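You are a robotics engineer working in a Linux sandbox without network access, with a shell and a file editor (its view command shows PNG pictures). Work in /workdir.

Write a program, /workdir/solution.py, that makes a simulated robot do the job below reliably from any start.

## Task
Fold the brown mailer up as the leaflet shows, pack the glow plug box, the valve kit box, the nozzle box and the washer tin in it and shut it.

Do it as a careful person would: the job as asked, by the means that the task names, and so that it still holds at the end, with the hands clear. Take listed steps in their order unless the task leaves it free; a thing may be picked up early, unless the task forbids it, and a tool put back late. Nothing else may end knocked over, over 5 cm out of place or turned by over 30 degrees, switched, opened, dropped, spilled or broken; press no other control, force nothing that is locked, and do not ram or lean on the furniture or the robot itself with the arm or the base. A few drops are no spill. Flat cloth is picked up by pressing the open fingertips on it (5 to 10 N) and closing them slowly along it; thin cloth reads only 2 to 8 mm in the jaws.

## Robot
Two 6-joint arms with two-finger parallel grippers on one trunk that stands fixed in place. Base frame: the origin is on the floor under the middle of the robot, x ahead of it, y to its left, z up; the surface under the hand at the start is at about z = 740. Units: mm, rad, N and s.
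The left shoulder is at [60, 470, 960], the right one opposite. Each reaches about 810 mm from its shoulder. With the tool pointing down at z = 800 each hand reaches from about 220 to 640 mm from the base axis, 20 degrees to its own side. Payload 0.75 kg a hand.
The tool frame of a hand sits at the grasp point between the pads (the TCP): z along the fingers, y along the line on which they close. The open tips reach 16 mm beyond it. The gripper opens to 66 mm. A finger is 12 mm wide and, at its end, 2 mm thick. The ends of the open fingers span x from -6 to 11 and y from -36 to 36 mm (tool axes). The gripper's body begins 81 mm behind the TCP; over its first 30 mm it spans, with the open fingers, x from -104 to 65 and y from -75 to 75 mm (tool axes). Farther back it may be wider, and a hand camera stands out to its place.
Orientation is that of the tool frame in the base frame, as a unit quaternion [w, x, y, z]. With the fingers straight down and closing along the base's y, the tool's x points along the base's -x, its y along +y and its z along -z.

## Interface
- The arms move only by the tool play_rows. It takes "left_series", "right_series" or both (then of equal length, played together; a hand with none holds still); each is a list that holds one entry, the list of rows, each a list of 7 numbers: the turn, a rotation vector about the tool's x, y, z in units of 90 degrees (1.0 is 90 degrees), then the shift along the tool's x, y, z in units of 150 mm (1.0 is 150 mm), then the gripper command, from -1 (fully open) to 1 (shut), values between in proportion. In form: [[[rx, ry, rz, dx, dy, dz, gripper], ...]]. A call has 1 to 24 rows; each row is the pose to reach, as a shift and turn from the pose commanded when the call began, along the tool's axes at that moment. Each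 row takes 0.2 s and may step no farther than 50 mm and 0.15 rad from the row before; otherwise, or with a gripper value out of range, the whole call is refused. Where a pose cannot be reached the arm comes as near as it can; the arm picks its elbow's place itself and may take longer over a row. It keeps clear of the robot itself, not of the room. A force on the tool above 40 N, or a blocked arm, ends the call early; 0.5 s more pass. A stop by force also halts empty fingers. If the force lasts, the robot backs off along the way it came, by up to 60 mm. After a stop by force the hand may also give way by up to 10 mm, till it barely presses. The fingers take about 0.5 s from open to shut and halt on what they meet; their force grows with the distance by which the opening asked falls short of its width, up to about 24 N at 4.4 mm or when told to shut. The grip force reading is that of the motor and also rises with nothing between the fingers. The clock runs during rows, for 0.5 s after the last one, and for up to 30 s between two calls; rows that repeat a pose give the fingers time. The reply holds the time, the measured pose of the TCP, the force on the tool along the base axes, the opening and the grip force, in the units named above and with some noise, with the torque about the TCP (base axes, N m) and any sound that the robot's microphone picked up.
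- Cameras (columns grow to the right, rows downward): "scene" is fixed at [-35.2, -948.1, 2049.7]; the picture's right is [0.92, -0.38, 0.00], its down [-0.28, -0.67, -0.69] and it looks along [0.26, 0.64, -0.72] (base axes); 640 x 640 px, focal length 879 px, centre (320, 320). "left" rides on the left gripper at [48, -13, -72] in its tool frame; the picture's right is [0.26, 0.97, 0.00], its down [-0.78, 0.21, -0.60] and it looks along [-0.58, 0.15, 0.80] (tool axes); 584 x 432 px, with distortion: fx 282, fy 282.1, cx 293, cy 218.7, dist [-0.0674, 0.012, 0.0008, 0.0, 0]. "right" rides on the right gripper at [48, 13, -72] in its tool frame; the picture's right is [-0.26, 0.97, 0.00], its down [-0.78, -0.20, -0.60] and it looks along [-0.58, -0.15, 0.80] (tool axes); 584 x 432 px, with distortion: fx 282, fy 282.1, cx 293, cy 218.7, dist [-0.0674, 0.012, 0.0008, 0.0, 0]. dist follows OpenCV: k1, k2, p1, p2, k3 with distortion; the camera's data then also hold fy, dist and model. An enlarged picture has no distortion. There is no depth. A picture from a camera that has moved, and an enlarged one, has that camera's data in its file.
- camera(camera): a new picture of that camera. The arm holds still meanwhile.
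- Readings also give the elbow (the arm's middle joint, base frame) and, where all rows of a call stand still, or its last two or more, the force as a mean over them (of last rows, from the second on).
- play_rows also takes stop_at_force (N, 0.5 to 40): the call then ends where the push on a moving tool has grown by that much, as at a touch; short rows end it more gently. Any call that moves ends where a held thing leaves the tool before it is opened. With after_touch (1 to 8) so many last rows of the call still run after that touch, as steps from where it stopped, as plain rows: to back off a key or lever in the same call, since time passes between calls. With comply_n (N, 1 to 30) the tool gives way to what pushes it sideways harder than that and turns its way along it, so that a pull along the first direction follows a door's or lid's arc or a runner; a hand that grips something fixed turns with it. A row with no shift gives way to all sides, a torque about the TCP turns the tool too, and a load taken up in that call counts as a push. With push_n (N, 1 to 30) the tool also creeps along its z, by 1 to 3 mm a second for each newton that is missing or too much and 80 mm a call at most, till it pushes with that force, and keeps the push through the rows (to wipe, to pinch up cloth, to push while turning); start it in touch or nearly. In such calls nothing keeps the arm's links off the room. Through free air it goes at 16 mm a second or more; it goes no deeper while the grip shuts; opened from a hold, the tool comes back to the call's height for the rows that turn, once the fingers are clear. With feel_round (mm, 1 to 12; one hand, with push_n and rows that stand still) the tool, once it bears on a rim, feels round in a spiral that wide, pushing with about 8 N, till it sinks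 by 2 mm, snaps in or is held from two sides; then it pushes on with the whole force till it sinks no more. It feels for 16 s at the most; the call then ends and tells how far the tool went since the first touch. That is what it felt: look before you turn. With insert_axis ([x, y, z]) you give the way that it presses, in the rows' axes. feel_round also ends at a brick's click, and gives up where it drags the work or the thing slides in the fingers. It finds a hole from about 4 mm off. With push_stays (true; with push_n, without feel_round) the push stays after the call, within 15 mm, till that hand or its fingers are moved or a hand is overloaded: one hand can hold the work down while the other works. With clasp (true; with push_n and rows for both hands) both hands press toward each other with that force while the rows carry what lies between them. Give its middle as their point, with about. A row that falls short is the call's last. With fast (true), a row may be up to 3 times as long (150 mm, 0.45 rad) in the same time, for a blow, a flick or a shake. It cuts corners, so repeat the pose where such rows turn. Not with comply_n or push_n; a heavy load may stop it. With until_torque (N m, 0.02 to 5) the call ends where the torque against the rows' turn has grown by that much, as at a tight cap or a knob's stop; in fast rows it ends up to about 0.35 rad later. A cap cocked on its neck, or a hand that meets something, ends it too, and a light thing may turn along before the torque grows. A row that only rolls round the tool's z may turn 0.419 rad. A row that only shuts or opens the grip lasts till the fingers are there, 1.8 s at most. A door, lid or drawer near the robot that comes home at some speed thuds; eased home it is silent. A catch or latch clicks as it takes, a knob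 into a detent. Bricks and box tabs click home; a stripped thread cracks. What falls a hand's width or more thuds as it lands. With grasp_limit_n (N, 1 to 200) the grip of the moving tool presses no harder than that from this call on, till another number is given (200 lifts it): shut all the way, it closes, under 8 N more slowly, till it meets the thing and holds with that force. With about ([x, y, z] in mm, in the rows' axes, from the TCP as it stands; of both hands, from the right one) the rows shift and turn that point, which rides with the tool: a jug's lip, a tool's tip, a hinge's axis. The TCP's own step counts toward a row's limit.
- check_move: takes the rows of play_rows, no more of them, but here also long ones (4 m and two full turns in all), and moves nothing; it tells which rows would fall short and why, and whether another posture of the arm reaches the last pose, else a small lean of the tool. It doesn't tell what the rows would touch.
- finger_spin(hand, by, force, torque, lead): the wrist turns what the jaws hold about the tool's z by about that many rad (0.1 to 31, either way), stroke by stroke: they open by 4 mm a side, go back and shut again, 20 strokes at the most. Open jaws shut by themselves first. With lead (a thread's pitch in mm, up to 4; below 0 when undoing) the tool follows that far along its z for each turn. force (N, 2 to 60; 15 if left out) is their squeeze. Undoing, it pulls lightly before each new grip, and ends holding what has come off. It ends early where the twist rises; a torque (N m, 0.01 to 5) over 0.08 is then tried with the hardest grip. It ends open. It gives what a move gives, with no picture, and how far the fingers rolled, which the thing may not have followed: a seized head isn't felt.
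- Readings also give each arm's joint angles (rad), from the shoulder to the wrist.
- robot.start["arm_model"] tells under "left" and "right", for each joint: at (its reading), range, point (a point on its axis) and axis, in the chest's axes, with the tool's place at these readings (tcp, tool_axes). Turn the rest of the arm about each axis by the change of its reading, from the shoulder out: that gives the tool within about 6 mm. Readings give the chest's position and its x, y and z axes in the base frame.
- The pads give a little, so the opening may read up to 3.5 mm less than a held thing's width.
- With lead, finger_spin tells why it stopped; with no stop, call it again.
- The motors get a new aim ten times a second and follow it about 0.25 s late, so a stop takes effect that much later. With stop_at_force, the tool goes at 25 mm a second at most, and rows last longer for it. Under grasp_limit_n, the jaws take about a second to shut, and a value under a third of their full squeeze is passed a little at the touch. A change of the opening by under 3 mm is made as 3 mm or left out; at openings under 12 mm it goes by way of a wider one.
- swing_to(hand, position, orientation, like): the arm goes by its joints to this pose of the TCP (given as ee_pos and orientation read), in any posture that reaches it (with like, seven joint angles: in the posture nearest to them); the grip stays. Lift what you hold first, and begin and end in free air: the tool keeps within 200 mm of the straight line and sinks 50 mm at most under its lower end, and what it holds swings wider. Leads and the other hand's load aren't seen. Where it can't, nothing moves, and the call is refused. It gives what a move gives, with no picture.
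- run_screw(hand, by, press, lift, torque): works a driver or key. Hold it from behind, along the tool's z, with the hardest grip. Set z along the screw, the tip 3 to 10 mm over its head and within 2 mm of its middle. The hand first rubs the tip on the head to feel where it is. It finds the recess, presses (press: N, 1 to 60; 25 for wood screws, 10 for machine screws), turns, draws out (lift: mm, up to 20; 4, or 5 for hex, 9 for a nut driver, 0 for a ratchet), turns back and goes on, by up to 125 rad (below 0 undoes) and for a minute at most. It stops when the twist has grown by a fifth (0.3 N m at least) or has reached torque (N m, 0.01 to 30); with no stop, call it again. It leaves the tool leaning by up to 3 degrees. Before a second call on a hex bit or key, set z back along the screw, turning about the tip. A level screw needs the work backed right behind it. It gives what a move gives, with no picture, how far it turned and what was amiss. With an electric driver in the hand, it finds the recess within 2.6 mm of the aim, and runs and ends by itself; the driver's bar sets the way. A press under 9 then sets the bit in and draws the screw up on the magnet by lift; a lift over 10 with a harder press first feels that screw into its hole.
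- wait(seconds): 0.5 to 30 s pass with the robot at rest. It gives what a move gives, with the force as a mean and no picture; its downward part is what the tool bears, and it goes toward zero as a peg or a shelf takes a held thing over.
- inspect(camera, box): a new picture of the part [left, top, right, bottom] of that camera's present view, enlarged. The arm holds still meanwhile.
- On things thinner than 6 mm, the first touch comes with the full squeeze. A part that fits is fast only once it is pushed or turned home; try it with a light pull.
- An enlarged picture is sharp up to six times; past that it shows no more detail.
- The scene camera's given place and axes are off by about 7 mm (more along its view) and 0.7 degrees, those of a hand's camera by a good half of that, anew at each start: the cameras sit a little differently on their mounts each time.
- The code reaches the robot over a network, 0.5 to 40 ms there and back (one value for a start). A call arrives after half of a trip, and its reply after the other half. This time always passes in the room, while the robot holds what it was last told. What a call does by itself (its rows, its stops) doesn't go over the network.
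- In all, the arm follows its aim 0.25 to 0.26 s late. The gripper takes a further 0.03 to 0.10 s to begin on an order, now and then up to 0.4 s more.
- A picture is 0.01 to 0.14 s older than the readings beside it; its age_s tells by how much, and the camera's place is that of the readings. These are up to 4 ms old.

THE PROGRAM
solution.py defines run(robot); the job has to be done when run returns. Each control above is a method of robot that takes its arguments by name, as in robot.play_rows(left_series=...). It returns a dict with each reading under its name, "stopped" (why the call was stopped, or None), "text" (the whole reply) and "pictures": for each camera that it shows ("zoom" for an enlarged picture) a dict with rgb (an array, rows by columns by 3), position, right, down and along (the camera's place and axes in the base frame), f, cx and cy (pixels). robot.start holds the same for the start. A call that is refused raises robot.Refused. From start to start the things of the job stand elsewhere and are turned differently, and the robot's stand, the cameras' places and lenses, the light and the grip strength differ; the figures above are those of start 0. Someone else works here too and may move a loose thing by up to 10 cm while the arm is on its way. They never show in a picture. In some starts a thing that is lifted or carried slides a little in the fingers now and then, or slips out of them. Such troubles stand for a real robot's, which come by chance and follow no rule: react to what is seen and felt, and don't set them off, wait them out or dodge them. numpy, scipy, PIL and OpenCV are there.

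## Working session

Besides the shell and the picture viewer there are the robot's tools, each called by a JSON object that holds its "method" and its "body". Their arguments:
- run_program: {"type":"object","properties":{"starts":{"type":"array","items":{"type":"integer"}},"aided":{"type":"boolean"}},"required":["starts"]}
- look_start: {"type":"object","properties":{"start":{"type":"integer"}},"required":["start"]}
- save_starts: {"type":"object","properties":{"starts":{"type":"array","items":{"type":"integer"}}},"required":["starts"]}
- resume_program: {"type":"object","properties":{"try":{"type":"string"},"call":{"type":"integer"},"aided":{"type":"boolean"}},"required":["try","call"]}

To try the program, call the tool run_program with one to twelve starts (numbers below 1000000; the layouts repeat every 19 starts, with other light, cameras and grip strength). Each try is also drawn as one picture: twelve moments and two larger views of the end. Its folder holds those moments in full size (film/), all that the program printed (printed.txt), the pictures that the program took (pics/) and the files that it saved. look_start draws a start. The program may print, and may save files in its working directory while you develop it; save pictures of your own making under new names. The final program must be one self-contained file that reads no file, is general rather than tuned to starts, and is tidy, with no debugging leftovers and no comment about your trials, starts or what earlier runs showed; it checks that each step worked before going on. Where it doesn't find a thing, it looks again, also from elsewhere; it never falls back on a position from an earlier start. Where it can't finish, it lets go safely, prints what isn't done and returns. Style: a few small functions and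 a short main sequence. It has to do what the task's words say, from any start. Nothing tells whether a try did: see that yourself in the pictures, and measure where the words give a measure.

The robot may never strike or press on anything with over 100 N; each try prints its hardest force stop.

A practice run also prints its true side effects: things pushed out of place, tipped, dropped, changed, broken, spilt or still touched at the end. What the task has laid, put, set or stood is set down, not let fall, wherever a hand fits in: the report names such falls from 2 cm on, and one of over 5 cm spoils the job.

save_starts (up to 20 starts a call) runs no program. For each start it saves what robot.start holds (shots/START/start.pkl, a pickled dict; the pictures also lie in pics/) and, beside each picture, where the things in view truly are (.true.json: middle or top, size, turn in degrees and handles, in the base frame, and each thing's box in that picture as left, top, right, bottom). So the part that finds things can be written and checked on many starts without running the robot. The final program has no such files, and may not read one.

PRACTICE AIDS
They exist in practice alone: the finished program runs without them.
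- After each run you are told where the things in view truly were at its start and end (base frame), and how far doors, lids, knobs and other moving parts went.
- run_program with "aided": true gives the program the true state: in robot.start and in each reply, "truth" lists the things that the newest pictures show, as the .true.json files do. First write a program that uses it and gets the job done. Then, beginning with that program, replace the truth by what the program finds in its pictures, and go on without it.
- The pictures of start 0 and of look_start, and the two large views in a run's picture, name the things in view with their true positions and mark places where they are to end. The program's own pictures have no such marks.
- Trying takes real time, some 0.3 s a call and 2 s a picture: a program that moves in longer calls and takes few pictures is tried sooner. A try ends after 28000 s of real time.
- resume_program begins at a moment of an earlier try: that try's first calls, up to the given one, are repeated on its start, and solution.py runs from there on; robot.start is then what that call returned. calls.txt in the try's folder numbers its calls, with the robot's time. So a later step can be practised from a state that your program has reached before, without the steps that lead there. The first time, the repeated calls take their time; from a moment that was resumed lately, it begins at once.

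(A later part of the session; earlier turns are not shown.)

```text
truly, at the end (base frame, mm): brown mailer middle [372.0, 316.0, 741.0], turned -78.0 degrees; glow plug box middle [539.0, -18.0, 762.0], turned -86.0 degrees; brown mailer inside top [376.0, 317.0, 743.0], turned -78.0 degrees; valve kit box middle [475.0, 11.0, 761.0], turned -86.0 degrees; nozzle box middle [359.0, 18.0, 762.0], turned -92.0 degrees; washer tin middle [410.0, -62.0, 761.0], turned -89.0 degrees; brown mailer left front ear middle [272.0, 411.0, 756.0], turned to 0.0 degrees (shut 90.0, open 0.0); brown mailer left outer wall middle [346.0, 436.0, 742.0], turned to 0.1 degrees (shut 90.0, open 0.0); brown mailer left wall top middle [339.0, 468.0, 742.0], turned to -0.0 degrees (shut 90.0, open 0.0); brown mailer left inner wall middle [332.0, 499.0, 742.0], turned to -0.0 degrees (shut 90.0, open 0.0); brown mailer front wall middle [295.0, 299.0, 756.0], turned to 30.7 degrees (shut 90.0, open 0.0); brown mailer left back ear middle [427.0, 445.0, 742.0], turned to 0.2 degrees (shut 90.0, open 0.0); brown mailer back wall middle [453.0, 334.0, 741.0], turned to -0.0 degrees (shut 90.0, open 0.0); blue cloth middle [416.0, -251.0, 758.0], its own corners [[530.0, -204.0, 751.0], [497.0, -288.0, 741.0], [318.0, -247.0, 741.0], [411.0, -160.0, 748.0]], 26% lying open; orange t-shirt middle [330.0, 693.0, 783.0], its own corners (two of the hem, then the upper outer ends) [[212.0, 678.0, 749.0], [367.0, 715.0, 745.0], [247.0, 566.0, 756.0], [243.0, 764.0, 749.0]], the middle of its top edge [467.0, 640.0, 746.0], 14% lying open; brown mailer left lid wing middle [511.0, 453.0, 742.0], turned to 0.0 degrees (shut 90.0, open 0.0)
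truly, parts that move: brown mailer left back ear turns from 90 (shut) to 0 (open) degrees: 0 at the start, 0 to 0.2 on the way, 0.2 at the end; brown mailer back wall turns from 90 (shut) to 0 (open) degrees: -0 at the start, -0 to 0.1 on the way, -0 at the end; brown mailer left lid wing turns from 90 (shut) to 0 (open) degrees: 0 at the start, 0 to 0 on the way, 0 at the end; brown mailer left outer wall turns from 90 (shut) to 0 (open) degrees: -0 at the start, -0 to 0.2 on the way, 0.1 at the end; brown mailer lid turns from 90 (shut) to 0 (open) degrees: -0 at the start, -0.1 to -0 on the way, 0 at the end; brown mailer left wall top turns from 90 (shut) to 0 (open) degrees: 0 at the start, 0 to 0 on the way, -0 at the end; brown mailer left inner wall turns from 90 (shut) to 0 (open) degrees: 0 at the start, 0 to 0 on the way, -0 at the end; brown mailer left front ear turns from 90 (shut) to 0 (open) degrees: -0 at the start, -0 to -0 on the way, 0 at the end
Not done: fold up the front wall, lift the back wall, fold up the back wall, fold the left side, fold the left wing, fold the right side, fold the right wing, find the things, pack the things, shut the lid. The reason: the right hand has no way to get there.

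start 37: the program ran to its end; ended at 1489 s after 596 calls; force stops 0; side effects: none; picture: runs/095_start37/film.png
truly, at the start (base frame, mm): brown mailer middle [372.0, 259.0, 741.0], turned -74.0 degrees; glow plug box middle [544.0, -84.0, 762.0], turned -84.0 degrees; brown mailer inside top [376.0, 260.0, 743.0], turned -74.0 degrees; valve kit box middle [479.0, -58.0, 761.0], turned -84.0 degrees; nozzle box middle [363.0, -56.0, 762.0], turned -90.0 degrees; washer tin middle [417.0, -133.0, 761.0], turned -87.0 degrees; spares board middle [453.0, -89.0, 746.0], turned -87.0 degrees; brown mailer right inner wall middle [423.0, 79.0, 741.0], turned to 0.0 degrees (shut 90.0, open 0.0); brown mailer right wall top middle [414.0, 110.0, 741.0], turned to 0.0 degrees (shut 90.0, open 0.0); brown mailer right front ear middle [325.0, 127.0, 741.0], turned to -0.0 degrees (shut 90.0, open 0.0); brown mailer front wall middle [293.0, 236.0, 741.0], turned to 0.0 degrees (shut 90.0, open 0.0); brown mailer right outer wall middle [406.0, 141.0, 741.0], turned to -0.0 degrees (shut 90.0, open 0.0); brown mailer back wall middle [453.0, 281.0, 741.0], turned to -0.0 degrees (shut 90.0, open 0.0); blue cloth middle [423.0, -311.0, 758.0], its own corners [[537.0, -263.0, 751.0], [506.0, -347.0, 741.0], [326.0, -309.0, 741.0], [417.0, -220.0, 748.0]], 26% lying open; brown mailer right back ear middle [482.0, 172.0, 741.0], turned to 0.0 degrees (shut 90.0, open 0.0); brown mailer left front ear middle [263.0, 346.0, 741.0], turned to -0.0 degrees (shut 90.0, open 0.0)
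truly, at the end (base frame, mm): brown mailer left wall top middle [366.0, 349.0, 800.0], turned to 87.1 degrees (shut 90.0, open 0.0); brown mailer left outer wall middle [365.0, 353.0, 771.0], turned to 89.5 degrees (shut 90.0, open 0.0); brown mailer left lid wing middle [369.0, 341.0, 776.0], turned to 92.5 degrees (shut 90.0, open 0.0); brown mailer left inner wall middle [367.0, 346.0, 771.0], turned to 92.1 degrees (shut 90.0, open 0.0); brown mailer lid middle [391.0, 263.0, 797.0], turned to 91.2 degrees (shut 90.0, open 0.0); orange t-shirt middle [322.0, 631.0, 783.0], its own corners (two of the hem, then the upper outer ends) [[204.0, 614.0, 749.0], [358.0, 653.0, 745.0], [241.0, 503.0, 756.0], [233.0, 700.0, 749.0]], the middle of its top edge [459.0, 580.0, 746.0], 14% lying open; blue cloth middle [423.0, -311.0, 758.0], its own corners [[537.0, -263.0, 751.0], [506.0, -347.0, 741.0], [326.0, -309.0, 741.0], [417.0, -220.0, 748.0]], 26% lying open; brown mailer front wall middle [339.0, 248.0, 770.0], turned to 89.1 degrees (shut 90.0, open 0.0); brown mailer tuck flap middle [342.0, 248.0, 769.0], turned to 88.4 degrees (shut 90.0, open 0.0); laundry tray middle [330.0, 625.0, 762.0], turned -81.0 degrees; brown mailer back wall middle [442.0, 278.0, 771.0], turned to 91.3 degrees (shut 90.0, open 0.0); brown mailer right wall top middle [416.0, 176.0, 800.0], turned to 83.0 degrees (shut 90.0, open 0.0); brown mailer right lid wing middle [414.0, 185.0, 776.0], turned to 92.2 degrees (shut 90.0, open 0.0); brown mailer right inner wall middle [415.0, 180.0, 772.0], turned to 96.2 degrees (shut 90.0, open 0.0); brown mailer right outer wall middle [417.0, 173.0, 771.0], turned to 89.6 degrees (shut 90.0, open 0.0)
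truly, parts that move: brown mailer right inner wall turns from 90 (shut) to 0 (open) degrees: 0 at the start, 0 to 110.9 on the way, 96.2 at the end; brown mailer right wall top turns from 90 (shut) to 0 (open) degrees: 0 at the start, -0.3 to 95.4 on the way, 83 at the end; brown mailer right front ear turns from 90 (shut) to 0 (open) degrees: -0 at the start, -10.2 to 156.5 on the way, 89.5 at the end; brown mailer front wall turns from 90 (shut) to 0 (open) degrees: 0 at the start, 0 to 141.3 on the way, 89.1 at the end; brown mailer right outer wall turns from 90 (shut) to 0 (open) degrees: -0 at the start, -0.8 to 90.5 on the way, 89.6 at the end; brown mailer back wall turns from 90 (shut) to 0 (open) degrees: -0 at the start, -0 to 140.7 on the way, 91.3 at the end; brown mailer right back ear turns from 90 (shut) to 0 (open) degrees: 0 at the start, -9.7 to 161.3 on the way, 89.5 at the end; brown mailer left front ear turns from 90 (shut) to 0 (open) degrees: -0 at the start, -10.2 to 160.9 on the way, 89.5 at the end

start 38: the program ran to its end; ended at 192 s after 93 calls; force stops 0; side effects: mailer flap is still touched; mailer left inner is still touched; picture: runs/095_start38/film.png
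truly, at the start (base frame, mm): brown mailer middle [368.0, 226.0, 741.0], turned -86.0 degrees; glow plug box middle [544.0, -130.0, 762.0], turned -83.0 degrees; brown mailer inside top [372.0, 227.0, 743.0], turned -86.0 degrees; valve kit box middle [478.0, -105.0, 761.0], turned -83.0 degrees; nozzle box middle [362.0, -106.0, 762.0], turned -89.0 degrees; washer tin middle [418.0, -182.0, 761.0], turned -86.0 degrees; spares board middle [452.0, -137.0, 746.0], turned -86.0 degrees; brown mailer right inner wall middle [380.0, 40.0, 741.0], turned to 0.0 degrees (shut 90.0, open 0.0); brown mailer right wall top middle [378.0, 72.0, 741.0], turned to 0.0 degrees (shut 90.0, open 0.0); brown mailer right front ear middle [294.0, 108.0, 741.0], turned to -0.0 degrees (shut 90.0, open 0.0); brown mailer right outer wall middle [376.0, 104.0, 741.0], turned to -0.0 degrees (shut 90.0, open 0.0); brown mailer front wall middle [285.0, 221.0, 741.0], turned to 0.0 degrees (shut 90.0, open 0.0); blue cloth middle [396.0, -345.0, 758.0], its own corners [[513.0, -305.0, 751.0], [476.0, -386.0, 741.0], [299.0, -335.0, 741.0], [396.0, -254.0, 748.0]], 26% lying open; brown mailer right back ear middle [456.0, 118.0, 741.0], turned to 0.0 degrees (shut 90.0, open 0.0); brown mailer back wall middle [451.0, 232.0, 741.0], turned to -0.0 degrees (shut 90.0, open 0.0); brown mailer left front ear middle [279.0, 335.0, 741.0], turned to -0.0 degrees (shut 90.0, open 0.0)
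truly, at the end (base frame, mm): brown mailer middle [293.0, 244.0, 810.0], turned 38.0 degrees; glow plug box middle [544.0, -130.0, 762.0], turned -83.0 degrees; brown mailer inside top [292.0, 247.0, 813.0], turned 38.0 degrees; valve kit box middle [478.0, -105.0, 761.0], turned -83.0 degrees; nozzle box middle [362.0, -106.0, 762.0], turned -89.0 degrees; washer tin middle [418.0, -182.0, 761.0], turned -86.0 degrees; brown mailer right lid wing middle [289.0, 435.0, 849.0], turned to 0.0 degrees (shut 90.0, open 0.0); brown mailer tuck flap middle [170.0, 433.0, 899.0], turned to 0.9 degrees (shut 90.0, open 0.0); brown mailer lid middle [209.0, 372.0, 869.0], turned to 1.9 degrees (shut 90.0, open 0.0); brown mailer right back ear middle [339.0, 376.0, 816.0], turned to 0.0 degrees (shut 90.0, open 0.0); brown mailer back wall middle [250.0, 309.0, 839.0], turned to 1.3 degrees (shut 90.0, open 0.0); brown mailer left lid wing middle [129.0, 311.0, 889.0], turned to 0.0 degrees (shut 90.0, open 0.0); brown mailer right outer wall middle [387.0, 317.0, 783.0], turned to -7.4 degrees (shut 90.0, open 0.0); brown mailer right wall top middle [410.0, 337.0, 773.0], turned to 1.9 degrees (shut 90.0, open 0.0); brown mailer left back ear middle [163.0, 240.0, 860.0], turned to 0.0 degrees (shut 90.0, open 0.0); blue cloth middle [396.0, -345.0, 758.0], its own corners [[513.0, -305.0, 751.0], [476.0, -386.0, 741.0], [299.0, -335.0, 741.0], [396.0, -254.0, 748.0]], 26% lying open
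truly, parts that move: brown mailer right inner wall turns from 90 (shut) to 0 (open) degrees: 0 at the start, 0 to 1.5 on the way, 1.5 at the end; brown mailer right wall top turns from 90 (shut) to 0 (open) degrees: 0 at the start, 0 to 3.3 on the way, 1.9 at the end; brown mailer right front ear turns from 90 (shut) to 0 (open) degrees: -0 at the start, -0 to -0 on the way, -0 at the end; brown mailer right outer wall turns from 90 (shut) to 0 (open) degrees: -0 at the start, -7.4 to 5.3 on the way, -7.4 at the end; brown mailer front wall turns from 90 (shut) to 0 (open) degrees: 0 at the start, 0 to 20.3 on the way, 20.3 at the end; brown mailer right back ear turns from 90 (shut) to 0 (open) degrees: 0 at the start, 0 to 0 on the way, 0 at the end; brown mailer back wall turns from 90 (shut) to 0 (open) degrees: -0 at the start, -1.5 to 1.3 on the way, 1.3 at the end; brown mailer left front ear turns from 90 (shut) to 0 (open) degrees: -0 at the start, -0 to -0 on the way, 0 at the end
Not done: lift the front wall, fold up the front wall, lift the back wall, fold up the back wall, fold the left side, fold the left wing, fold the right side, fold the right wing, find the things, pack the things, shut the lid. The reason: the mailer could not be made out.

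start 39: the program ran to its end; ended at 394 s after 171 calls; force stops 0; side effects: none; picture: runs/095_start39/film.png
truly, at the start (base frame, mm): brown mailer middle [397.0, 155.0, 741.0], turned -64.0 degrees; glow plug box middle [515.0, -230.0, 762.0], turned -93.0 degrees; brown mailer inside top [400.0, 157.0, 743.0], turned -64.0 degrees; valve kit box middle [454.0, -193.0, 761.0], turned -93.0 degrees; nozzle box middle [340.0, -173.0, 762.0], turned -99.0 degrees; washer tin middle [381.0, -258.0, 761.0], turned -96.0 degrees; spares board middle [423.0, -220.0, 746.0], turned -96.0 degrees; brown mailer front wall middle [322.0, 119.0, 741.0], turned to 0.0 degrees (shut 90.0, open 0.0); brown mailer right front ear middle [374.0, 17.0, 741.0], turned to -0.0 degrees (shut 90.0, open 0.0); brown mailer left front ear middle [273.0, 221.0, 741.0], turned to -0.0 degrees (shut 90.0, open 0.0); blue cloth middle [363.0, -409.0, 758.0], its own corners [[484.0, -383.0, 751.0], [438.0, -460.0, 741.0], [268.0, -389.0, 741.0], [374.0, -319.0, 748.0]], 26% lying open; brown mailer right outer wall middle [451.0, 46.0, 741.0], turned to -0.0 degrees (shut 90.0, open 0.0); brown mailer left outer wall middle [342.0, 265.0, 741.0], turned to -0.0 degrees (shut 90.0, open 0.0); brown mailer right wall top middle [465.0, 17.0, 741.0], turned to 0.0 degrees (shut 90.0, open 0.0); brown mailer back wall middle [471.0, 192.0, 741.0], turned to -0.0 degrees (shut 90.0, open 0.0); brown mailer left wall top middle [328.0, 294.0, 741.0], turned to 0.0 degrees (shut 90.0, open 0.0)
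truly, at the end (base frame, mm): brown mailer middle [446.0, 174.0, 758.0], turned -74.0 degrees; glow plug box middle [515.0, -230.0, 762.0], turned -93.0 degrees; brown mailer inside top [450.0, 175.0, 759.0], turned -74.0 degrees; valve kit box middle [454.0, -193.0, 761.0], turned -93.0 degrees; nozzle box middle [340.0, -173.0, 762.0], turned -99.0 degrees; washer tin middle [381.0, -258.0, 761.0], turned -96.0 degrees; brown mailer left inner wall middle [396.0, 352.0, 783.0], turned to 0.6 degrees (shut 90.0, open 0.0); blue cloth middle [363.0, -409.0, 758.0], its own corners [[484.0, -383.0, 751.0], [438.0, -460.0, 741.0], [268.0, -389.0, 741.0], [374.0, -319.0, 748.0]], 26% lying open; brown mailer left wall top middle [405.0, 322.0, 778.0], turned to 0.9 degrees (shut 90.0, open 0.0); brown mailer left front ear middle [343.0, 261.0, 788.0], turned to 0.0 degrees (shut 90.0, open 0.0); orange t-shirt middle [440.0, 536.0, 783.0], its own corners (two of the hem, then the upper outer ends) [[321.0, 541.0, 749.0], [479.0, 550.0, 745.0], [336.0, 424.0, 756.0], [366.0, 620.0, 749.0]], the middle of its top edge [565.0, 459.0, 746.0], 14% lying open; brown mailer left outer wall middle [413.0, 291.0, 773.0], turned to 2.1 degrees (shut 90.0, open 0.0); laundry tray middle [446.0, 528.0, 762.0], turned -92.0 degrees; brown mailer left back ear middle [494.0, 305.0, 770.0], turned to 0.2 degrees (shut 90.0, open 0.0); spares board middle [423.0, -220.0, 746.0], turned -96.0 degrees; brown mailer front wall middle [373.0, 152.0, 776.0], turned to 39.3 degrees (shut 90.0, open 0.0)
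truly, parts that move: brown mailer front wall turns from 90 (shut) to 0 (open) degrees: 0 at the start, 0 to 61.9 on the way, 39.3 at the end; brown mailer right front ear turns from 90 (shut) to 0 (open) degrees: -0 at the start, -0.2 to -0 on the way, -0.2 at the end; brown mailer left front ear turns from 90 (shut) to 0 (open) degrees: -0 at the start, -0 to -0 on the way, 0 at the end; brown mailer right outer wall turns from 90 (shut) to 0 (open) degrees: -0 at the start, -0.7 to 2.5 on the way, 1.2 at the end; brown mailer left outer wall turns from 90 (shut) to 0 (open) degrees: -0 at the start, -0 to 2.5 on the way, 2.1 at the end; brown mailer right wall top turns from 90 (shut) to 0 (open) degrees: 0 at the start, -0.3 to 12.9 on the way, 1.6 at the end; brown mailer back wall turns from 90 (shut) to 0 (open) degrees: -0 at the start, -0.9 to -0 on the way, -0.9 at the end; brown mailer left wall top turns from 90 (shut) to 0 (open) degrees: 0 at the start, 0 to 0.9 on the way, 0.9 at the end
Not done: fold up the front wall, lift the back wall, fold up the back wall, fold the left side, fold the left wing, fold the right side, fold the right wing, find the things, pack the things, shut the lid. The reason: the mailer is not where it was.

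start 40: the program ran to its end; ended at 1768 s after 698 calls; force stops 0; side effects: none; picture: runs/095_start40/film.png
truly, at the start (base frame, mm): brown mailer middle [438.0, 228.0, 741.0], turned -67.0 degrees; glow plug box middle [564.0, -96.0, 762.0], turned -81.0 degrees; brown mailer inside top [441.0, 229.0, 743.0], turned -67.0 degrees; valve kit box middle [497.0, -73.0, 761.0], turned -81.0 degrees; nozzle box middle [381.0, -78.0, 762.0], turned -87.0 degrees; washer tin middle [440.0, -152.0, 761.0], turned -84.0 degrees; brown mailer front wall middle [361.0, 196.0, 741.0], turned to 0.0 degrees (shut 90.0, open 0.0); brown mailer right front ear middle [406.0, 91.0, 741.0], turned to -0.0 degrees (shut 90.0, open 0.0); brown mailer right outer wall middle [485.0, 115.0, 741.0], turned to -0.0 degrees (shut 90.0, open 0.0); brown mailer right wall top middle [498.0, 85.0, 741.0], turned to 0.0 degrees (shut 90.0, open 0.0); brown mailer left front ear middle [318.0, 301.0, 741.0], turned to -0.0 degrees (shut 90.0, open 0.0); brown mailer back wall middle [514.0, 260.0, 741.0], turned to -0.0 degrees (shut 90.0, open 0.0); brown mailer right inner wall middle [510.0, 56.0, 741.0], turned to 0.0 degrees (shut 90.0, open 0.0); brown mailer left outer wall middle [390.0, 341.0, 741.0], turned to -0.0 degrees (shut 90.0, open 0.0); brown mailer right back ear middle [557.0, 154.0, 741.0], turned to 0.0 degrees (shut 90.0, open 0.0); brown mailer left wall top middle [378.0, 370.0, 741.0], turned to 0.0 degrees (shut 90.0, open 0.0)
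truly, at the end (base frame, mm): brown mailer middle [408.0, 225.0, 741.0], turned 103.0 degrees; brown mailer right wall top middle [387.0, 313.0, 800.0], turned to 81.9 degrees (shut 90.0, open 0.0); brown mailer right outer wall middle [386.0, 317.0, 771.0], turned to 89.6 degrees (shut 90.0, open 0.0); orange t-shirt middle [391.0, 601.0, 783.0], its own corners (two of the hem, then the upper outer ends) [[273.0, 591.0, 749.0], [428.0, 621.0, 745.0], [303.0, 477.0, 756.0], [307.0, 675.0, 749.0]], the middle of its top edge [525.0, 541.0, 746.0], 14% lying open; brown mailer tuck flap middle [463.0, 238.0, 867.0], turned to 21.8 degrees (shut 90.0, open 0.0); blue cloth middle [436.0, -346.0, 758.0], its own corners [[553.0, -305.0, 751.0], [516.0, -386.0, 741.0], [338.0, -338.0, 741.0], [435.0, -255.0, 748.0]], 26% lying open; brown mailer lid middle [397.0, 223.0, 830.0], turned to 52.6 degrees (shut 90.0, open 0.0); laundry tray middle [399.0, 594.0, 762.0], turned -85.0 degrees; brown mailer back wall middle [356.0, 213.0, 771.0], turned to 91.3 degrees (shut 90.0, open 0.0); brown mailer front wall middle [460.0, 238.0, 770.0], turned to 89.5 degrees (shut 90.0, open 0.0); brown mailer left lid wing middle [429.0, 146.0, 814.0], turned to 90.7 degrees (shut 90.0, open 0.0); brown mailer left wall top middle [428.0, 138.0, 800.0], turned to 82.3 degrees (shut 90.0, open 0.0); brown mailer left inner wall middle [427.0, 141.0, 772.0], turned to 96.9 degrees (shut 90.0, open 0.0); brown mailer left outer wall middle [429.0, 134.0, 771.0], turned to 89.6 degrees (shut 90.0, open 0.0)
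truly, parts that move: brown mailer front wall turns from 90 (shut) to 0 (open) degrees: 0 at the start, 0 to 139.1 on the way, 89.5 at the end; brown mailer right front ear turns from 90 (shut) to 0 (open) degrees: -0 at the start, -6.3 to 160.1 on the way, 89.5 at the end; brown mailer right outer wall turns from 90 (shut) to 0 (open) degrees: -0 at the start, -1.7 to 90.5 on the way, 89.6 at the end; brown mailer right wall top turns from 90 (shut) to 0 (open) degrees: 0 at the start, -0.3 to 98.2 on the way, 81.9 at the end; brown mailer left front ear turns from 90 (shut) to 0 (open) degrees: -0 at the start, -6.3 to 158.6 on the way, 89.5 at the end; brown mailer back wall turns from 90 (shut) to 0 (open) degrees: -0 at the start, -0 to 139.6 on the way, 91.3 at the end; brown mailer right inner wall turns from 90 (shut) to 0 (open) degrees: 0 at the start, -0.1 to 100.6 on the way, 97.3 at the end; brown mailer left outer wall turns from 90 (shut) to 0 (open) degrees: -0 at the start, -0.4 to 90.7 on the way, 89.6 at the end
Not done: shut the lid. The reason: there is no place where the hands can do it.

start 43: the program ran to its end; ended at 302 s after 160 calls; force stops 0; side effects: mailer is still touched; mailer front is still touched; picture: runs/095_start43/film.png
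truly, at the start (base frame, mm): brown mailer middle [372.0, 10.0, 741.0], turned -89.0 degrees; glow plug box middle [288.0, -296.0, 762.0], turned 87.0 degrees; brown mailer inside top [376.0, 10.0, 743.0], turned -89.0 degrees; valve kit box middle [348.0, -333.0, 761.0], turned 87.0 degrees; nozzle box middle [462.0, -354.0, 762.0], turned 81.0 degrees; washer tin middle [422.0, -269.0, 761.0], turned 84.0 degrees; brown mailer front wall middle [290.0, 8.0, 741.0], turned to 0.0 degrees (shut 90.0, open 0.0); spares board middle [379.0, -306.0, 746.0], turned 84.0 degrees; blue cloth middle [291.0, -491.0, 758.0], its own corners [[414.0, -477.0, 751.0], [360.0, -548.0, 741.0], [197.0, -462.0, 741.0], [310.0, -402.0, 748.0]], 26% lying open; brown mailer right front ear middle [293.0, -105.0, 741.0], turned to -0.0 degrees (shut 90.0, open 0.0); brown mailer left front ear middle [289.0, 122.0, 741.0], turned to -0.0 degrees (shut 90.0, open 0.0); brown mailer right outer wall middle [375.0, -113.0, 741.0], turned to -0.0 degrees (shut 90.0, open 0.0); brown mailer left outer wall middle [370.0, 132.0, 741.0], turned to -0.0 degrees (shut 90.0, open 0.0); brown mailer right wall top middle [375.0, -145.0, 741.0], turned to 0.0 degrees (shut 90.0, open 0.0); brown mailer back wall middle [456.0, 11.0, 741.0], turned to -0.0 degrees (shut 90.0, open 0.0); brown mailer right inner wall middle [376.0, -177.0, 741.0], turned to 0.0 degrees (shut 90.0, open 0.0)
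truly, at the end (base frame, mm): brown mailer middle [390.0, 25.0, 741.0], turned -89.0 degrees; glow plug box middle [288.0, -296.0, 762.0], turned 87.0 degrees; brown mailer inside top [394.0, 25.0, 743.0], turned -89.0 degrees; valve kit box middle [348.0, -333.0, 761.0], turned 87.0 degrees; nozzle box middle [462.0, -354.0, 762.0], turned 81.0 degrees; washer tin middle [422.0, -269.0, 761.0], turned 84.0 degrees; brown mailer front wall middle [307.0, 23.0, 741.0], turned to 0.0 degrees (shut 90.0, open 0.0); brown mailer right front ear middle [311.0, -91.0, 742.0], turned to 0.0 degrees (shut 90.0, open 0.0); brown mailer right outer wall middle [393.0, -98.0, 742.0], turned to 0.0 degrees (shut 90.0, open 0.0); brown mailer left front ear middle [306.0, 136.0, 742.0], turned to 0.0 degrees (shut 90.0, open 0.0); brown mailer right wall top middle [394.0, -130.0, 742.0], turned to -0.0 degrees (shut 90.0, open 0.0); brown mailer back wall middle [473.0, 27.0, 741.0], turned to -0.0 degrees (shut 90.0, open 0.0); brown mailer left outer wall middle [387.0, 147.0, 741.0], turned to -0.0 degrees (shut 90.0, open 0.0); brown mailer right inner wall middle [395.0, -162.0, 742.0], turned to -0.0 degrees (shut 90.0, open 0.0); brown mailer right back ear middle [474.0, -87.0, 742.0], turned to 0.0 degrees (shut 90.0, open 0.0); brown mailer left wall top middle [386.0, 180.0, 741.0], turned to 0.0 degrees (shut 90.0, open 0.0)
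truly, parts that move: brown mailer front wall turns from 90 (shut) to 0 (open) degrees: 0 at the start, 0 to 0 on the way, 0 at the end; brown mailer right front ear turns from 90 (shut) to 0 (open) degrees: -0 at the start, -0 to -0 on the way, 0 at the end; brown mailer left front ear turns from 90 (shut) to 0 (open) degrees: -0 at the start, -0 to -0 on the way, 0 at the end; brown mailer right outer wall turns from 90 (shut) to 0 (open) degrees: -0 at the start, -0 to -0 on the way, 0 at the end; brown mailer left outer wall turns from 90 (shut) to 0 (open) degrees: -0 at the start, -0 to -0 on the way, -0 at the end; brown mailer right wall top turns from 90 (shut) to 0 (open) degrees: 0 at the start, 0 to 0 on the way, -0 at the end; brown mailer back wall turns from 90 (shut) to 0 (open) degrees: -0 at the start, -0 to -0 on the way, -0 at the end; brown mailer right inner wall turns from 90 (shut) to 0 (open) degrees: 0 at the start, 0 to 0 on the way, -0 at the end

start 44: the program ran to its end; ended at 1615 s after 659 calls; force stops 0; side effects: none; picture: runs/095_start44/film.png
truly, at the start (base frame, mm): brown mailer middle [377.0, 210.0, 741.0], turned -71.0 degrees; glow plug box middle [332.0, -144.0, 762.0], turned 107.0 degrees; brown mailer inside top [381.0, 211.0, 743.0], turned -71.0 degrees; valve kit box middle [402.0, -158.0, 761.0], turned 107.0 degrees; nozzle box middle [516.0, -138.0, 762.0], turned 101.0 degrees; washer tin middle [449.0, -72.0, 761.0], turned 104.0 degrees; spares board middle [422.0, -122.0, 746.0], turned 104.0 degrees; blue cloth middle [396.0, -353.0, 758.0], its own corners [[512.0, -309.0, 751.0], [477.0, -391.0, 741.0], [298.0, -347.0, 741.0], [393.0, -262.0, 748.0]], 26% lying open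; brown mailer right inner wall middle [438.0, 33.0, 741.0], turned to 0.0 degrees (shut 90.0, open 0.0); brown mailer front wall middle [299.0, 182.0, 741.0], turned to 0.0 degrees (shut 90.0, open 0.0); brown mailer right wall top middle [428.0, 63.0, 741.0], turned to 0.0 degrees (shut 90.0, open 0.0); brown mailer right front ear middle [337.0, 75.0, 741.0], turned to -0.0 degrees (shut 90.0, open 0.0); brown mailer right outer wall middle [417.0, 94.0, 741.0], turned to -0.0 degrees (shut 90.0, open 0.0); red peg middle [640.0, -187.0, 746.0], turned 2.0 degrees; yellow peg middle [646.0, -237.0, 746.0], turned 11.0 degrees; brown mailer left front ear middle [263.0, 290.0, 741.0], turned to -0.0 degrees (shut 90.0, open 0.0)
truly, at the end (base frame, mm): brown mailer middle [363.0, 218.0, 741.0], turned 101.0 degrees; brown mailer right wall top middle [345.0, 306.0, 800.0], turned to 82.0 degrees (shut 90.0, open 0.0); orange t-shirt middle [329.0, 593.0, 783.0], its own corners (two of the hem, then the upper outer ends) [[211.0, 580.0, 749.0], [366.0, 613.0, 745.0], [244.0, 467.0, 756.0], [243.0, 665.0, 749.0]], the middle of its top edge [465.0, 536.0, 746.0], 14% lying open; brown mailer right outer wall middle [344.0, 310.0, 771.0], turned to 89.6 degrees (shut 90.0, open 0.0); brown mailer right lid wing middle [346.0, 297.0, 776.0], turned to 94.5 degrees (shut 90.0, open 0.0); brown mailer right inner wall middle [346.0, 303.0, 772.0], turned to 97.3 degrees (shut 90.0, open 0.0); blue cloth middle [396.0, -353.0, 758.0], its own corners [[512.0, -309.0, 751.0], [477.0, -391.0, 741.0], [298.0, -347.0, 741.0], [393.0, -262.0, 748.0]], 26% lying open; laundry tray middle [337.0, 586.0, 762.0], turned -84.0 degrees; brown mailer lid middle [362.0, 218.0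, 797.0], turned to 91.2 degrees (shut 90.0, open 0.0); brown mailer back wall middle [310.0, 207.0, 771.0], turned to 91.3 degrees (shut 90.0, open 0.0); brown mailer front wall middle [416.0, 229.0, 770.0], turned to 89.1 degrees (shut 90.0, open 0.0); brown mailer tuck flap middle [413.0, 228.0, 769.0], turned to 88.4 degrees (shut 90.0, open 0.0); brown mailer left wall top middle [380.0, 130.0, 800.0], turned to 83.0 degrees (shut 90.0, open 0.0); brown mailer left lid wing middle [378.0, 138.0, 776.0], turned to 90.5 degrees (shut 90.0, open 0.0); brown mailer left inner wall middle [380.0, 133.0, 772.0], turned to 96.2 degrees (shut 90.0, open 0.0); brown mailer left outer wall middle [381.0, 126.0, 771.0], turned to 89.6 degrees (shut 90.0, open 0.0)
truly, parts that move: brown mailer right inner wall turns from 90 (shut) to 0 (open) degrees: 0 at the start, -0.1 to 100.2 on the way, 97.3 at the end; brown mailer front wall turns from 90 (shut) to 0 (open) degrees: 0 at the start, 0 to 138.8 on the way, 89.1 at the end; brown mailer right wall top turns from 90 (shut) to 0 (open) degrees: 0 at the start, -0.2 to 92.7 on the way, 82 at the end; brown mailer right front ear turns from 90 (shut) to 0 (open) degrees: -0 at the start, -5.7 to 165.7 on the way, 89.5 at the end; brown mailer right outer wall turns from 90 (shut) to 0 (open) degrees: -0 at the start, -0.3 to 90.5 on the way, 89.6 at the end; brown mailer left front ear turns from 90 (shut) to 0 (open) degrees: -0 at the start, -5.7 to 155.2 on the way, 89.5 at the end; brown mailer left inner wall turns from 90 (shut) to 0 (open) degrees: 0 at the start, 0 to 101.9 on the way, 96.2 at the end; brown mailer left wall top turns from 90 (shut) to 0 (open) degrees: 0 at the start, -1.3 to 84 on the way, 83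 at the end

start 47: the program ran to its end; ended at 1463 s after 611 calls; force stops 0; side effects: none; picture: runs/095_start47/film.png
truly, at the start (base frame, mm): brown mailer middle [388.0, 231.0, 741.0], turned -92.0 degrees; glow plug box middle [576.0, -107.0, 762.0], turned -83.0 degrees; brown mailer inside top [392.0, 231.0, 743.0], turned -92.0 degrees; valve kit box middle [510.0, -81.0, 761.0], turned -83.0 degrees; nozzle box middle [394.0, -82.0, 762.0], turned -89.0 degrees; washer tin middle [449.0, -158.0, 761.0], turned -86.0 degrees; brown mailer front wall middle [306.0, 235.0, 741.0], turned to 0.0 degrees (shut 90.0, open 0.0); brown mailer back wall middle [472.0, 228.0, 741.0], turned to -0.0 degrees (shut 90.0, open 0.0); brown mailer right front ear middle [302.0, 121.0, 741.0], turned to -0.0 degrees (shut 90.0, open 0.0); brown mailer right outer wall middle [383.0, 109.0, 741.0], turned to -0.0 degrees (shut 90.0, open 0.0); brown mailer left front ear middle [312.0, 348.0, 741.0], turned to -0.0 degrees (shut 90.0, open 0.0); brown mailer left outer wall middle [394.0, 354.0, 741.0], turned to -0.0 degrees (shut 90.0, open 0.0); brown mailer right wall top middle [382.0, 77.0, 741.0], turned to 0.0 degrees (shut 90.0, open 0.0); brown mailer right back ear middle [465.0, 114.0, 741.0], turned to 0.0 degrees (shut 90.0, open 0.0); brown mailer left back ear middle [475.0, 341.0, 741.0], turned to 0.0 degrees (shut 90.0, open 0.0); brown mailer left wall top middle [395.0, 386.0, 741.0], turned to 0.0 degrees (shut 90.0, open 0.0)
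truly, at the end (base frame, mm): brown mailer left wall top middle [350.0, 309.0, 799.0], turned to 93.6 degrees (shut 90.0, open 0.0); brown mailer left outer wall middle [349.0, 312.0, 771.0], turned to 89.5 degrees (shut 90.0, open 0.0); brown mailer left lid wing middle [353.0, 300.0, 776.0], turned to 93.3 degrees (shut 90.0, open 0.0); brown mailer left inner wall middle [351.0, 305.0, 771.0], turned to 85.7 degrees (shut 90.0, open 0.0); orange t-shirt middle [308.0, 610.0, 783.0], its own corners (two of the hem, then the upper outer ends) [[192.0, 586.0, 749.0], [343.0, 634.0, 745.0], [235.0, 477.0, 756.0], [215.0, 674.0, 749.0]], the middle of its top edge [448.0, 567.0, 746.0], 14% lying open; brown mailer lid middle [372.0, 221.0, 797.0], turned to 91.2 degrees (shut 90.0, open 0.0); laundry tray middle [316.0, 605.0, 762.0], turned -78.0 degrees; blue cloth middle [464.0, -326.0, 758.0], its own corners [[575.0, -272.0, 751.0], [548.0, -357.0, 741.0], [366.0, -330.0, 741.0], [452.0, -236.0, 748.0]], 26% lying open; brown mailer front wall middle [319.0, 208.0, 770.0], turned to 89.1 degrees (shut 90.0, open 0.0); brown mailer tuck flap middle [322.0, 209.0, 769.0], turned to 88.4 degrees (shut 90.0, open 0.0); brown mailer back wall middle [424.0, 234.0, 771.0], turned to 91.3 degrees (shut 90.0, open 0.0); brown mailer right wall top middle [394.0, 134.0, 800.0], turned to 81.8 degrees (shut 90.0, open 0.0); brown mailer right lid wing middle [392.0, 143.0, 776.0], turned to 92.9 degrees (shut 90.0, open 0.0); brown mailer right inner wall middle [393.0, 137.0, 772.0], turned to 97.4 degrees (shut 90.0, open 0.0); brown mailer right front ear middle [364.0, 126.0, 770.0], turned to 89.5 degrees (shut 90.0, open 0.0); brown mailer right outer wall middle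 [395.0, 130.0, 771.0], turned to 89.6 degrees (shut 90.0, open 0.0)
truly, parts that move: brown mailer front wall turns from 90 (shut) to 0 (open) degrees: 0 at the start, 0 to 144.1 on the way, 89.1 at the end; brown mailer back wall turns from 90 (shut) to 0 (open) degrees: -0 at the start, -0 to 137.1 on the way, 91.3 at the end; brown mailer right front ear turns from 90 (shut) to 0 (open) degrees: -0 at the start, -17.2 to 160.7 on the way, 89.5 at the end; brown mailer right outer wall turns from 90 (shut) to 0 (open) degrees: -0 at the start, -0.1 to 90.5 on the way, 89.6 at the end; brown mailer left front ear turns from 90 (shut) to 0 (open) degrees: -0 at the start, -17.2 to 154.1 on the way, 89.5 at the end; brown mailer left outer wall turns from 90 (shut) to 0 (open) degrees: -0 at the start, -10.3 to 90.5 on the way, 89.5 at the end; brown mailer right wall top turns from 90 (shut) to 0 (open) degrees: 0 at the start, -1.5 to 85.6 on the way, 81.8 at the end; brown mailer right back ear turns from 90 (shut) to 0 (open) degrees: 0 at the start, -3.6 to 158.7 on the way, 89.5 at the end

start 50: the program ran to its end; ended at 412 s after 165 calls; force stops 0; side effects: spares board was pushed out of place; picture: runs/095_start50/film.png
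truly, at the start (base frame, mm): brown mailer middle [481.0, 341.0, 741.0], turned -149.0 degrees; glow plug box middle [539.0, -47.0, 762.0], turned -95.0 degrees; brown mailer inside top [483.0, 338.0, 743.0], turned -149.0 degrees; valve kit box middle [480.0, -9.0, 761.0], turned -95.0 degrees; nozzle box middle [366.0, 15.0, 762.0], turned -101.0 degrees; washer tin middle [404.0, -71.0, 761.0], turned -98.0 degrees; brown mailer right outer wall middle [376.0, 279.0, 741.0], turned to -0.0 degrees (shut 90.0, open 0.0); brown mailer right front ear middle [342.0, 354.0, 741.0], turned to -0.0 degrees (shut 90.0, open 0.0); brown mailer right wall top middle [348.0, 262.0, 741.0], turned to 0.0 degrees (shut 90.0, open 0.0); brown mailer right inner wall middle [320.0, 246.0, 741.0], turned to 0.0 degrees (shut 90.0, open 0.0); brown mailer front wall middle [439.0, 412.0, 741.0], turned to 0.0 degrees (shut 90.0, open 0.0); spares board middle [448.0, -35.0, 746.0], turned -98.0 degrees; brown mailer right back ear middle [425.0, 213.0, 741.0], turned to 0.0 degrees (shut 90.0, open 0.0); brown mailer back wall middle [523.0, 270.0, 741.0], turned to -0.0 degrees (shut 90.0, open 0.0); brown mailer right lid wing middle [476.0, 147.0, 741.0], turned to 0.0 degrees (shut 90.0, open 0.0); brown mailer left front ear middle [537.0, 469.0, 741.0], turned to -0.0 degrees (shut 90.0, open 0.0)
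truly, at the end (base frame, mm): brown mailer middle [402.0, 255.0, 742.0], turned -178.0 degrees; glow plug box middle [527.0, -79.0, 762.0], turned -84.0 degrees; brown mailer inside top [402.0, 251.0, 743.0], turned -178.0 degrees; valve kit box middle [449.0, -63.0, 761.0], turned -66.0 degrees; nozzle box middle [342.0, -53.0, 762.0], turned -84.0 degrees; washer tin middle [400.0, -128.0, 761.0], turned -87.0 degrees; brown mailer right front ear middle [286.0, 327.0, 759.0], turned to 0.3 degrees (shut 90.0, open 0.0); brown mailer front wall middle [399.0, 332.0, 759.0], turned to 38.6 degrees (shut 90.0, open 0.0); blue cloth middle [381.0, -291.0, 758.0], its own corners [[501.0, -259.0, 751.0], [458.0, -338.0, 741.0], [285.0, -276.0, 741.0], [387.0, -200.0, 748.0]], 26% lying open; orange t-shirt middle [413.0, 656.0, 783.0], its own corners (two of the hem, then the upper outer ends) [[295.0, 656.0, 749.0], [452.0, 673.0, 745.0], [315.0, 540.0, 756.0], [335.0, 737.0, 749.0]], the middle of its top edge [542.0, 586.0, 746.0], 14% lying open; brown mailer right outer wall middle [279.0, 251.0, 742.0], turned to 0.0 degrees (shut 90.0, open 0.0); brown mailer right wall top middle [247.0, 250.0, 742.0], turned to 0.5 degrees (shut 90.0, open 0.0); brown mailer right inner wall middle [215.0, 249.0, 742.0], turned to 0.8 degrees (shut 90.0, open 0.0); brown mailer left front ear middle [513.0, 334.0, 759.0], turned to -0.0 degrees (shut 90.0, open 0.0); laundry tray middle [420.0, 649.0, 762.0], turned -90.0 degrees; brown mailer right back ear middle [291.0, 170.0, 742.0], turned to 0.0 degrees (shut 90.0, open 0.0)
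truly, parts that move: brown mailer right outer wall turns from 90 (shut) to 0 (open) degrees: -0 at the start, -2.2 to 2.4 on the way, 0 at the end; brown mailer right front ear turns from 90 (shut) to 0 (open) degrees: -0 at the start, -0.1 to 0.4 on the way, 0.3 at the end; brown mailer right wall top turns from 90 (shut) to 0 (open) degrees: 0 at the start, -0.1 to 9 on the way, 0.5 at the end; brown mailer right inner wall turns from 90 (shut) to 0 (open) degrees: 0 at the start, 0 to 9.9 on the way, 0.8 at the end; brown mailer front wall turns from 90 (shut) to 0 (open) degrees: 0 at the start, 0 to 68.9 on the way, 38.6 at the end; brown mailer right back ear turns from 90 (shut) to 0 (open) degrees: 0 at the start, 0 to 0 on the way, 0 at the end; brown mailer back wall turns from 90 (shut) to 0 (open) degrees: -0 at the start, -1.3 to 10.3 on the way, 1.9 at the end; brown mailer right lid wing turns from 90 (shut) to 0 (open) degrees: 0 at the start, -5.8 to 2.5 on the way, 1.3 at the end

start 51: the program ran to its end; ended at 1116 s after 434 calls; force stops 0; side effects: none; picture: runs/095_start51/film.png
truly, at the start (base frame, mm): brown mailer middle [302.0, 328.0, 741.0], turned -80.0 degrees; glow plug box middle [524.0, -11.0, 762.0], turned -74.0 degrees; brown mailer inside top [306.0, 329.0, 743.0], turned -80.0 degrees; valve kit box middle [454.0, 4.0, 761.0], turned -74.0 degrees; nozzle box middle [340.0, -16.0, 762.0], turned -80.0 degrees; washer tin middle [407.0, -82.0, 761.0], turned -77.0 degrees; spares board middle [434.0, -32.0, 746.0], turned -77.0 degrees; brown mailer right inner wall middle [335.0, 144.0, 741.0], turned to 0.0 degrees (shut 90.0, open 0.0); brown mailer right wall top middle [329.0, 176.0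, 741.0], turned to 0.0 degrees (shut 90.0, open 0.0); brown mailer back wall middle [384.0, 343.0, 741.0], turned to -0.0 degrees (shut 90.0, open 0.0); brown mailer right front ear middle [241.0, 202.0, 741.0], turned to -0.0 degrees (shut 90.0, open 0.0); brown mailer right outer wall middle [323.0, 207.0, 741.0], turned to -0.0 degrees (shut 90.0, open 0.0); brown mailer right back ear middle [402.0, 230.0, 741.0], turned to 0.0 degrees (shut 90.0, open 0.0); brown mailer lid middle [464.0, 357.0, 741.0], turned to -0.0 degrees (shut 90.0, open 0.0); brown mailer right lid wing middle [483.0, 255.0, 741.0], turned to 0.0 degrees (shut 90.0, open 0.0); blue cloth middle [408.0, -232.0, 758.0], its own corners [[521.0, -182.0, 751.0], [491.0, -266.0, 741.0], [310.0, -231.0, 741.0], [400.0, -141.0, 748.0]], 26% lying open
truly, at the end (base frame, mm): brown mailer middle [410.0, 325.0, 742.0], turned -112.0 degrees; glow plug box middle [524.0, -11.0, 762.0], turned -74.0 degrees; brown mailer inside top [414.0, 323.0, 743.0], turned -112.0 degrees; valve kit box middle [454.0, 4.0, 761.0], turned -74.0 degrees; nozzle box middle [340.0, -16.0, 762.0], turned -80.0 degrees; washer tin middle [407.0, -82.0, 761.0], turned -77.0 degrees; brown mailer tuck flap middle [493.0, 292.0, 927.0], turned to 1.4 degrees (shut 90.0, open 0.0); brown mailer left inner wall middle [448.0, 419.0, 801.0], turned to 70.0 degrees (shut 90.0, open 0.0); brown mailer left front ear middle [412.0, 422.0, 772.0], turned to 87.2 degrees (shut 90.0, open 0.0); brown mailer front wall middle [356.0, 346.0, 770.0], turned to 81.5 degrees (shut 90.0, open 0.0); brown mailer left lid wing middle [519.0, 393.0, 850.0], turned to -1.1 degrees (shut 90.0, open 0.0); brown mailer left wall top middle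 [458.0, 445.0, 790.0], turned to 43.4 degrees (shut 90.0, open 0.0); brown mailer lid middle [480.0, 297.0, 850.0], turned to 0.3 degrees (shut 90.0, open 0.0); brown mailer left outer wall middle [452.0, 428.0, 764.0], turned to 51.6 degrees (shut 90.0, open 0.0); brown mailer left back ear middle [478.0, 396.0, 773.0], turned to 86.4 degrees (shut 90.0, open 0.0); brown mailer right front ear middle [314.0, 241.0, 769.0], turned to -0.7 degrees (shut 90.0, open 0.0)
truly, parts that move: brown mailer right inner wall turns from 90 (shut) to 0 (open) degrees: 0 at the start, 0 to 0.8 on the way, 0.6 at the end; brown mailer right wall top turns from 90 (shut) to 0 (open) degrees: 0 at the start, -0.2 to 0.6 on the way, 0.4 at the end; brown mailer back wall turns from 90 (shut) to 0 (open) degrees: -0 at the start, -0 to 135.7 on the way, 78.8 at the end; brown mailer right front ear turns from 90 (shut) to 0 (open) degrees: -0 at the start, -12.4 to -0 on the way, -0.7 at the end; brown mailer right outer wall turns from 90 (shut) to 0 (open) degrees: -0 at the start, -0.8 to 2.2 on the way, -0.6 at the end; brown mailer right back ear turns from 90 (shut) to 0 (open) degrees: 0 at the start, -1.7 to 1.2 on the way, -1.2 at the end; brown mailer lid turns from 90 (shut) to 0 (open) degrees: -0 at the start, -0 to 12.8 on the way, 0.3 at the end; brown mailer right lid wing turns from 90 (shut) to 0 (open) degrees: 0 at the start, 0 to 1 on the way, 0.8 at the end
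Not done: fold the left side, fold the left wing, fold the right side, fold the right wing, find the things, pack the things, shut the lid. The reason: the side wall's tabs did not click home.
```

```bash
cd /workdir/dev; cat lg.sh; for s in 34 36; do echo "=== $s"; ./lg.sh 095_start$s 200 "mark s0" | head -70; done
```

```text
#!/bin/bash
# lg.sh run_start width [from-pattern]
d=$(ls -d /workdir/runs/${1:-*} | tail -1); sed -E 's/ +/ /g; s/\[ /[/g; s/\.0([ ,)])/\1/g; s/\. / /g; s/([0-9]\.[0-9]{2})[0-9]+/\1/g; s/\[Failed\(.*//' $d/log.txt | sed -n "/${3:-.}/,\$p" | cut -c1-${2:-150}
=== 34
== mark s0 33 33.0
here [382 373.9 740 ] 25 -0.12 [0.4 0.4] []
choose 0.38 [50, 40, 90, 0]
@33
go [0 0.] 0 15
look 0.95 61 [-0.2 -1.7 0.6] 0.1
edge 59.5 0.4
 #41 FW=24
@42
go [0 0.] 0 9
look 0.99 236 [-0 1.6 -1.2] -0.4
gauge front 21 0.6 23.5
choose 0.36 [50, 40, 90, 0]
@44
go [0.1 -0 ] 0.5 12
look 0.97 60 [-0.7 -1 1.2] 0.2
edge 54.2 -2.8
 #52 FW=35 x=382 y=362
@53
go [0 0.] 0.1 9
look 0.99 219 [10.7 1.3 -1.3] 1.0
gauge front 33 0.6 35.2
== mark s1 55 82.5
here [390.8 378.1 740 ] 26 inf [] 
@55
go [0 0.] 0 8
@57
go [0 0.] 0 3
way [360 324 740.] -14 -40 0.0
there 0.2 2.01 [0.7 1.4] 
way [384 342 740.] -19 -45 0.0
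there 0.2 1.10 [0.6 1.1] 
choose 0.15 [0, 150, 0]
@59
go [0 0.] 0 11
look 0.95 95 [0.7 -0.2 -0.7] 0.0
 #64 x=369 y=351
 #65 y=347
@65
go [0 0.] 0 9
look 0.03 5 [-0.9 -0.4 1.1] 0.2
look 0.97 199 [-16.6 15.6 -0.3] 42.7
gauge front 33 0.7 35.0
here [374.2 362.3 740 ] 23 inf [] 
@67
go [0 0.] 0 6
way [372 330 740.] -17 -40 0.0
there 0.2 1.26 [0.7 1.3] 
choose 0.19 [0, 150, 0]
@69
go [0 0.] 0 11
look 0.88 90 [1.1 -1.4 -1.4] 0.1
 #74 x=359 y=338
 #75 y=335
@75
go [0 0.] 0 9
look 0.03 6 [-0.9 -0.1 1.3] -0.1
look 0.95 185 [-12.6 17.8 0.1] 38.4
gauge front 33 0.5 35.0
@77
go [0 0.] 0 9
choose 6 None
 why (42, -90, 0) 1 [0.2 0.7 1.3 -1.2]|[0.2 0.7 1.2 -1.2]room=8.2|[0.2 0.7 1.2 -1.2]room=8.2|[0.2 0.7 1.2 -1.2]room=8.2|[0.2 0.7 1.2 -1.2]room=8.2
 why (42, -90, 0) -1 [0.2 -2.5 -1.3 2 ]|[0.2 -2.5 -1.2 1.9]|[0.2 -2.5 -1.2 1.9]|[0.2 -2.5 -1.2 1.9]|[0.2 -2.5 -1.2 1.9]
 why (42, -90, 180) 1 [0.2 0.7 1.3 2 ]|[0.2 0.7 1.2 1.9]room=16.0|[0.2 0.7 1.2 1.9]room=16.0|[0.2 0.7 1.2 1.9]room=16.0|[0.2 0.7 1.2 1.9]room=16.0
 why (42, -90, 180) -1 [0.2 -2.5 -1.3 -1.2]|[0.2 -2.4 -1.2 -1.3]|[0.2 -2.4 -1.2 -1.3]|[0.2 -2.4 -1.2 -1.3]|[0.2 -2.4 -1.2 -1.3]
FAILED the right hand has no way to get there
@79
go [0 0.] 0 11
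look 0.99 222 [-0.9 0.1 -1.1] -0.1
=== 36
== mark s0 33 36.3
here [379.8 319.2 740 ] 13 -0.13 [0.4 0.4] []
choose 0.36 [50, 40, 90, 0]
@33
go [0 0.] 0 16
look 0.97 65 [0.9 -0.5 0.2] -0.2
edge 60.8 1.0
 #41 FW=12
@42
go [0 0.] 0 18
look 0.94 173 [-1 0.2 -1.5] 0.0
gauge front 12 1.2 11.9
choose 0.75 [50, 40, 90, 0]
@44
go [0.1 -0 ] 0.5 20
look 0.98 65 [0.9 0.6 1.7] -0.2
edge 60.5 0.6
 #52 FW=30
@53
go [0 0.] 0 13
look 0.99 228 [1.3 -1.5 -1.5] -0.1
gauge front 28 0.5 29.6
choose 0.9 [50, 40, 90, 0]
@55
go [0.1 -0 ] 0.5 15
look 0.97 66 [-0.1 1.6 1.5] -0.0
edge 54.4 -1.6
 #62 FW=34
 #63 FW=38
 #64 FW=31 x=375
@64
go [0.1 -0 ] 0.1 18
look 0.95 233 [4.7 0.7 -1.4] 0.5
gauge front 29 0.5 30.7
== mark s1 66 112.1
here [386.1 321.6 740 ] 13 inf [] 
@66
go [0 0.] 0 21
@68
go [0 0.] 0 3
way [396 306 740.] -22 -35 0.0
there 0.1 0.94 [0.7 0.9] 
choose 0.12 [0, 150, 0]
@70
go [0 0.] 0 12
look 0.92 88 [-0.4 0.5 -0.5] 0.2
@76
go [0 0.] 0 9
look 0 0 [0.1 0 1.4] -0.0
look 0.97 202 [-15.8 10.7 0.7] 34.7
gauge front 28 0.6 30.7
here [384.9 322.3 740 ] 12 inf [] 
@78
go [0 0.] 0 9
way [396 306 740.] -23 -35 0.0
there 0.1 0.96 [0.7 1 ] 
choose 0.12 [0, 150, 0]
@80
go [0 0.] 0 12
look 0.91 88 [-1.1 -0.5 -1.3] 0.1
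@86
go [0 0.] 0 9
look 0 1 [1.3 0 1.5] -0.1
look 0.97 200 [-15.9 11.2 0.5] 34.9
gauge front 28 0.6 30.7
@88
go [0 0.] 0 9
choose 6 None
 why (42, -90, 0) 1 [0.2 0.6 1.2 -1 ]|[0.2 0.6 1.1 -1.1]room=8.2|[0.2 0.6 1.1 -1.1]room=8.2|[0.2 0.6 1.1 -1.1]room=8.2|[0.2 0.6 1.1 -1.1]room=8.2
 why (42, -90, 0) -1 [0.2 -2.5 -1.2 2.1]|[0.2 -2.5 -1.1 2 ]|[0.2 -2.5 -1.1 2 ]|[0.2 -2.5 -1.1 2 ]|[0.2 -2.5 -1.1 2 ]
```

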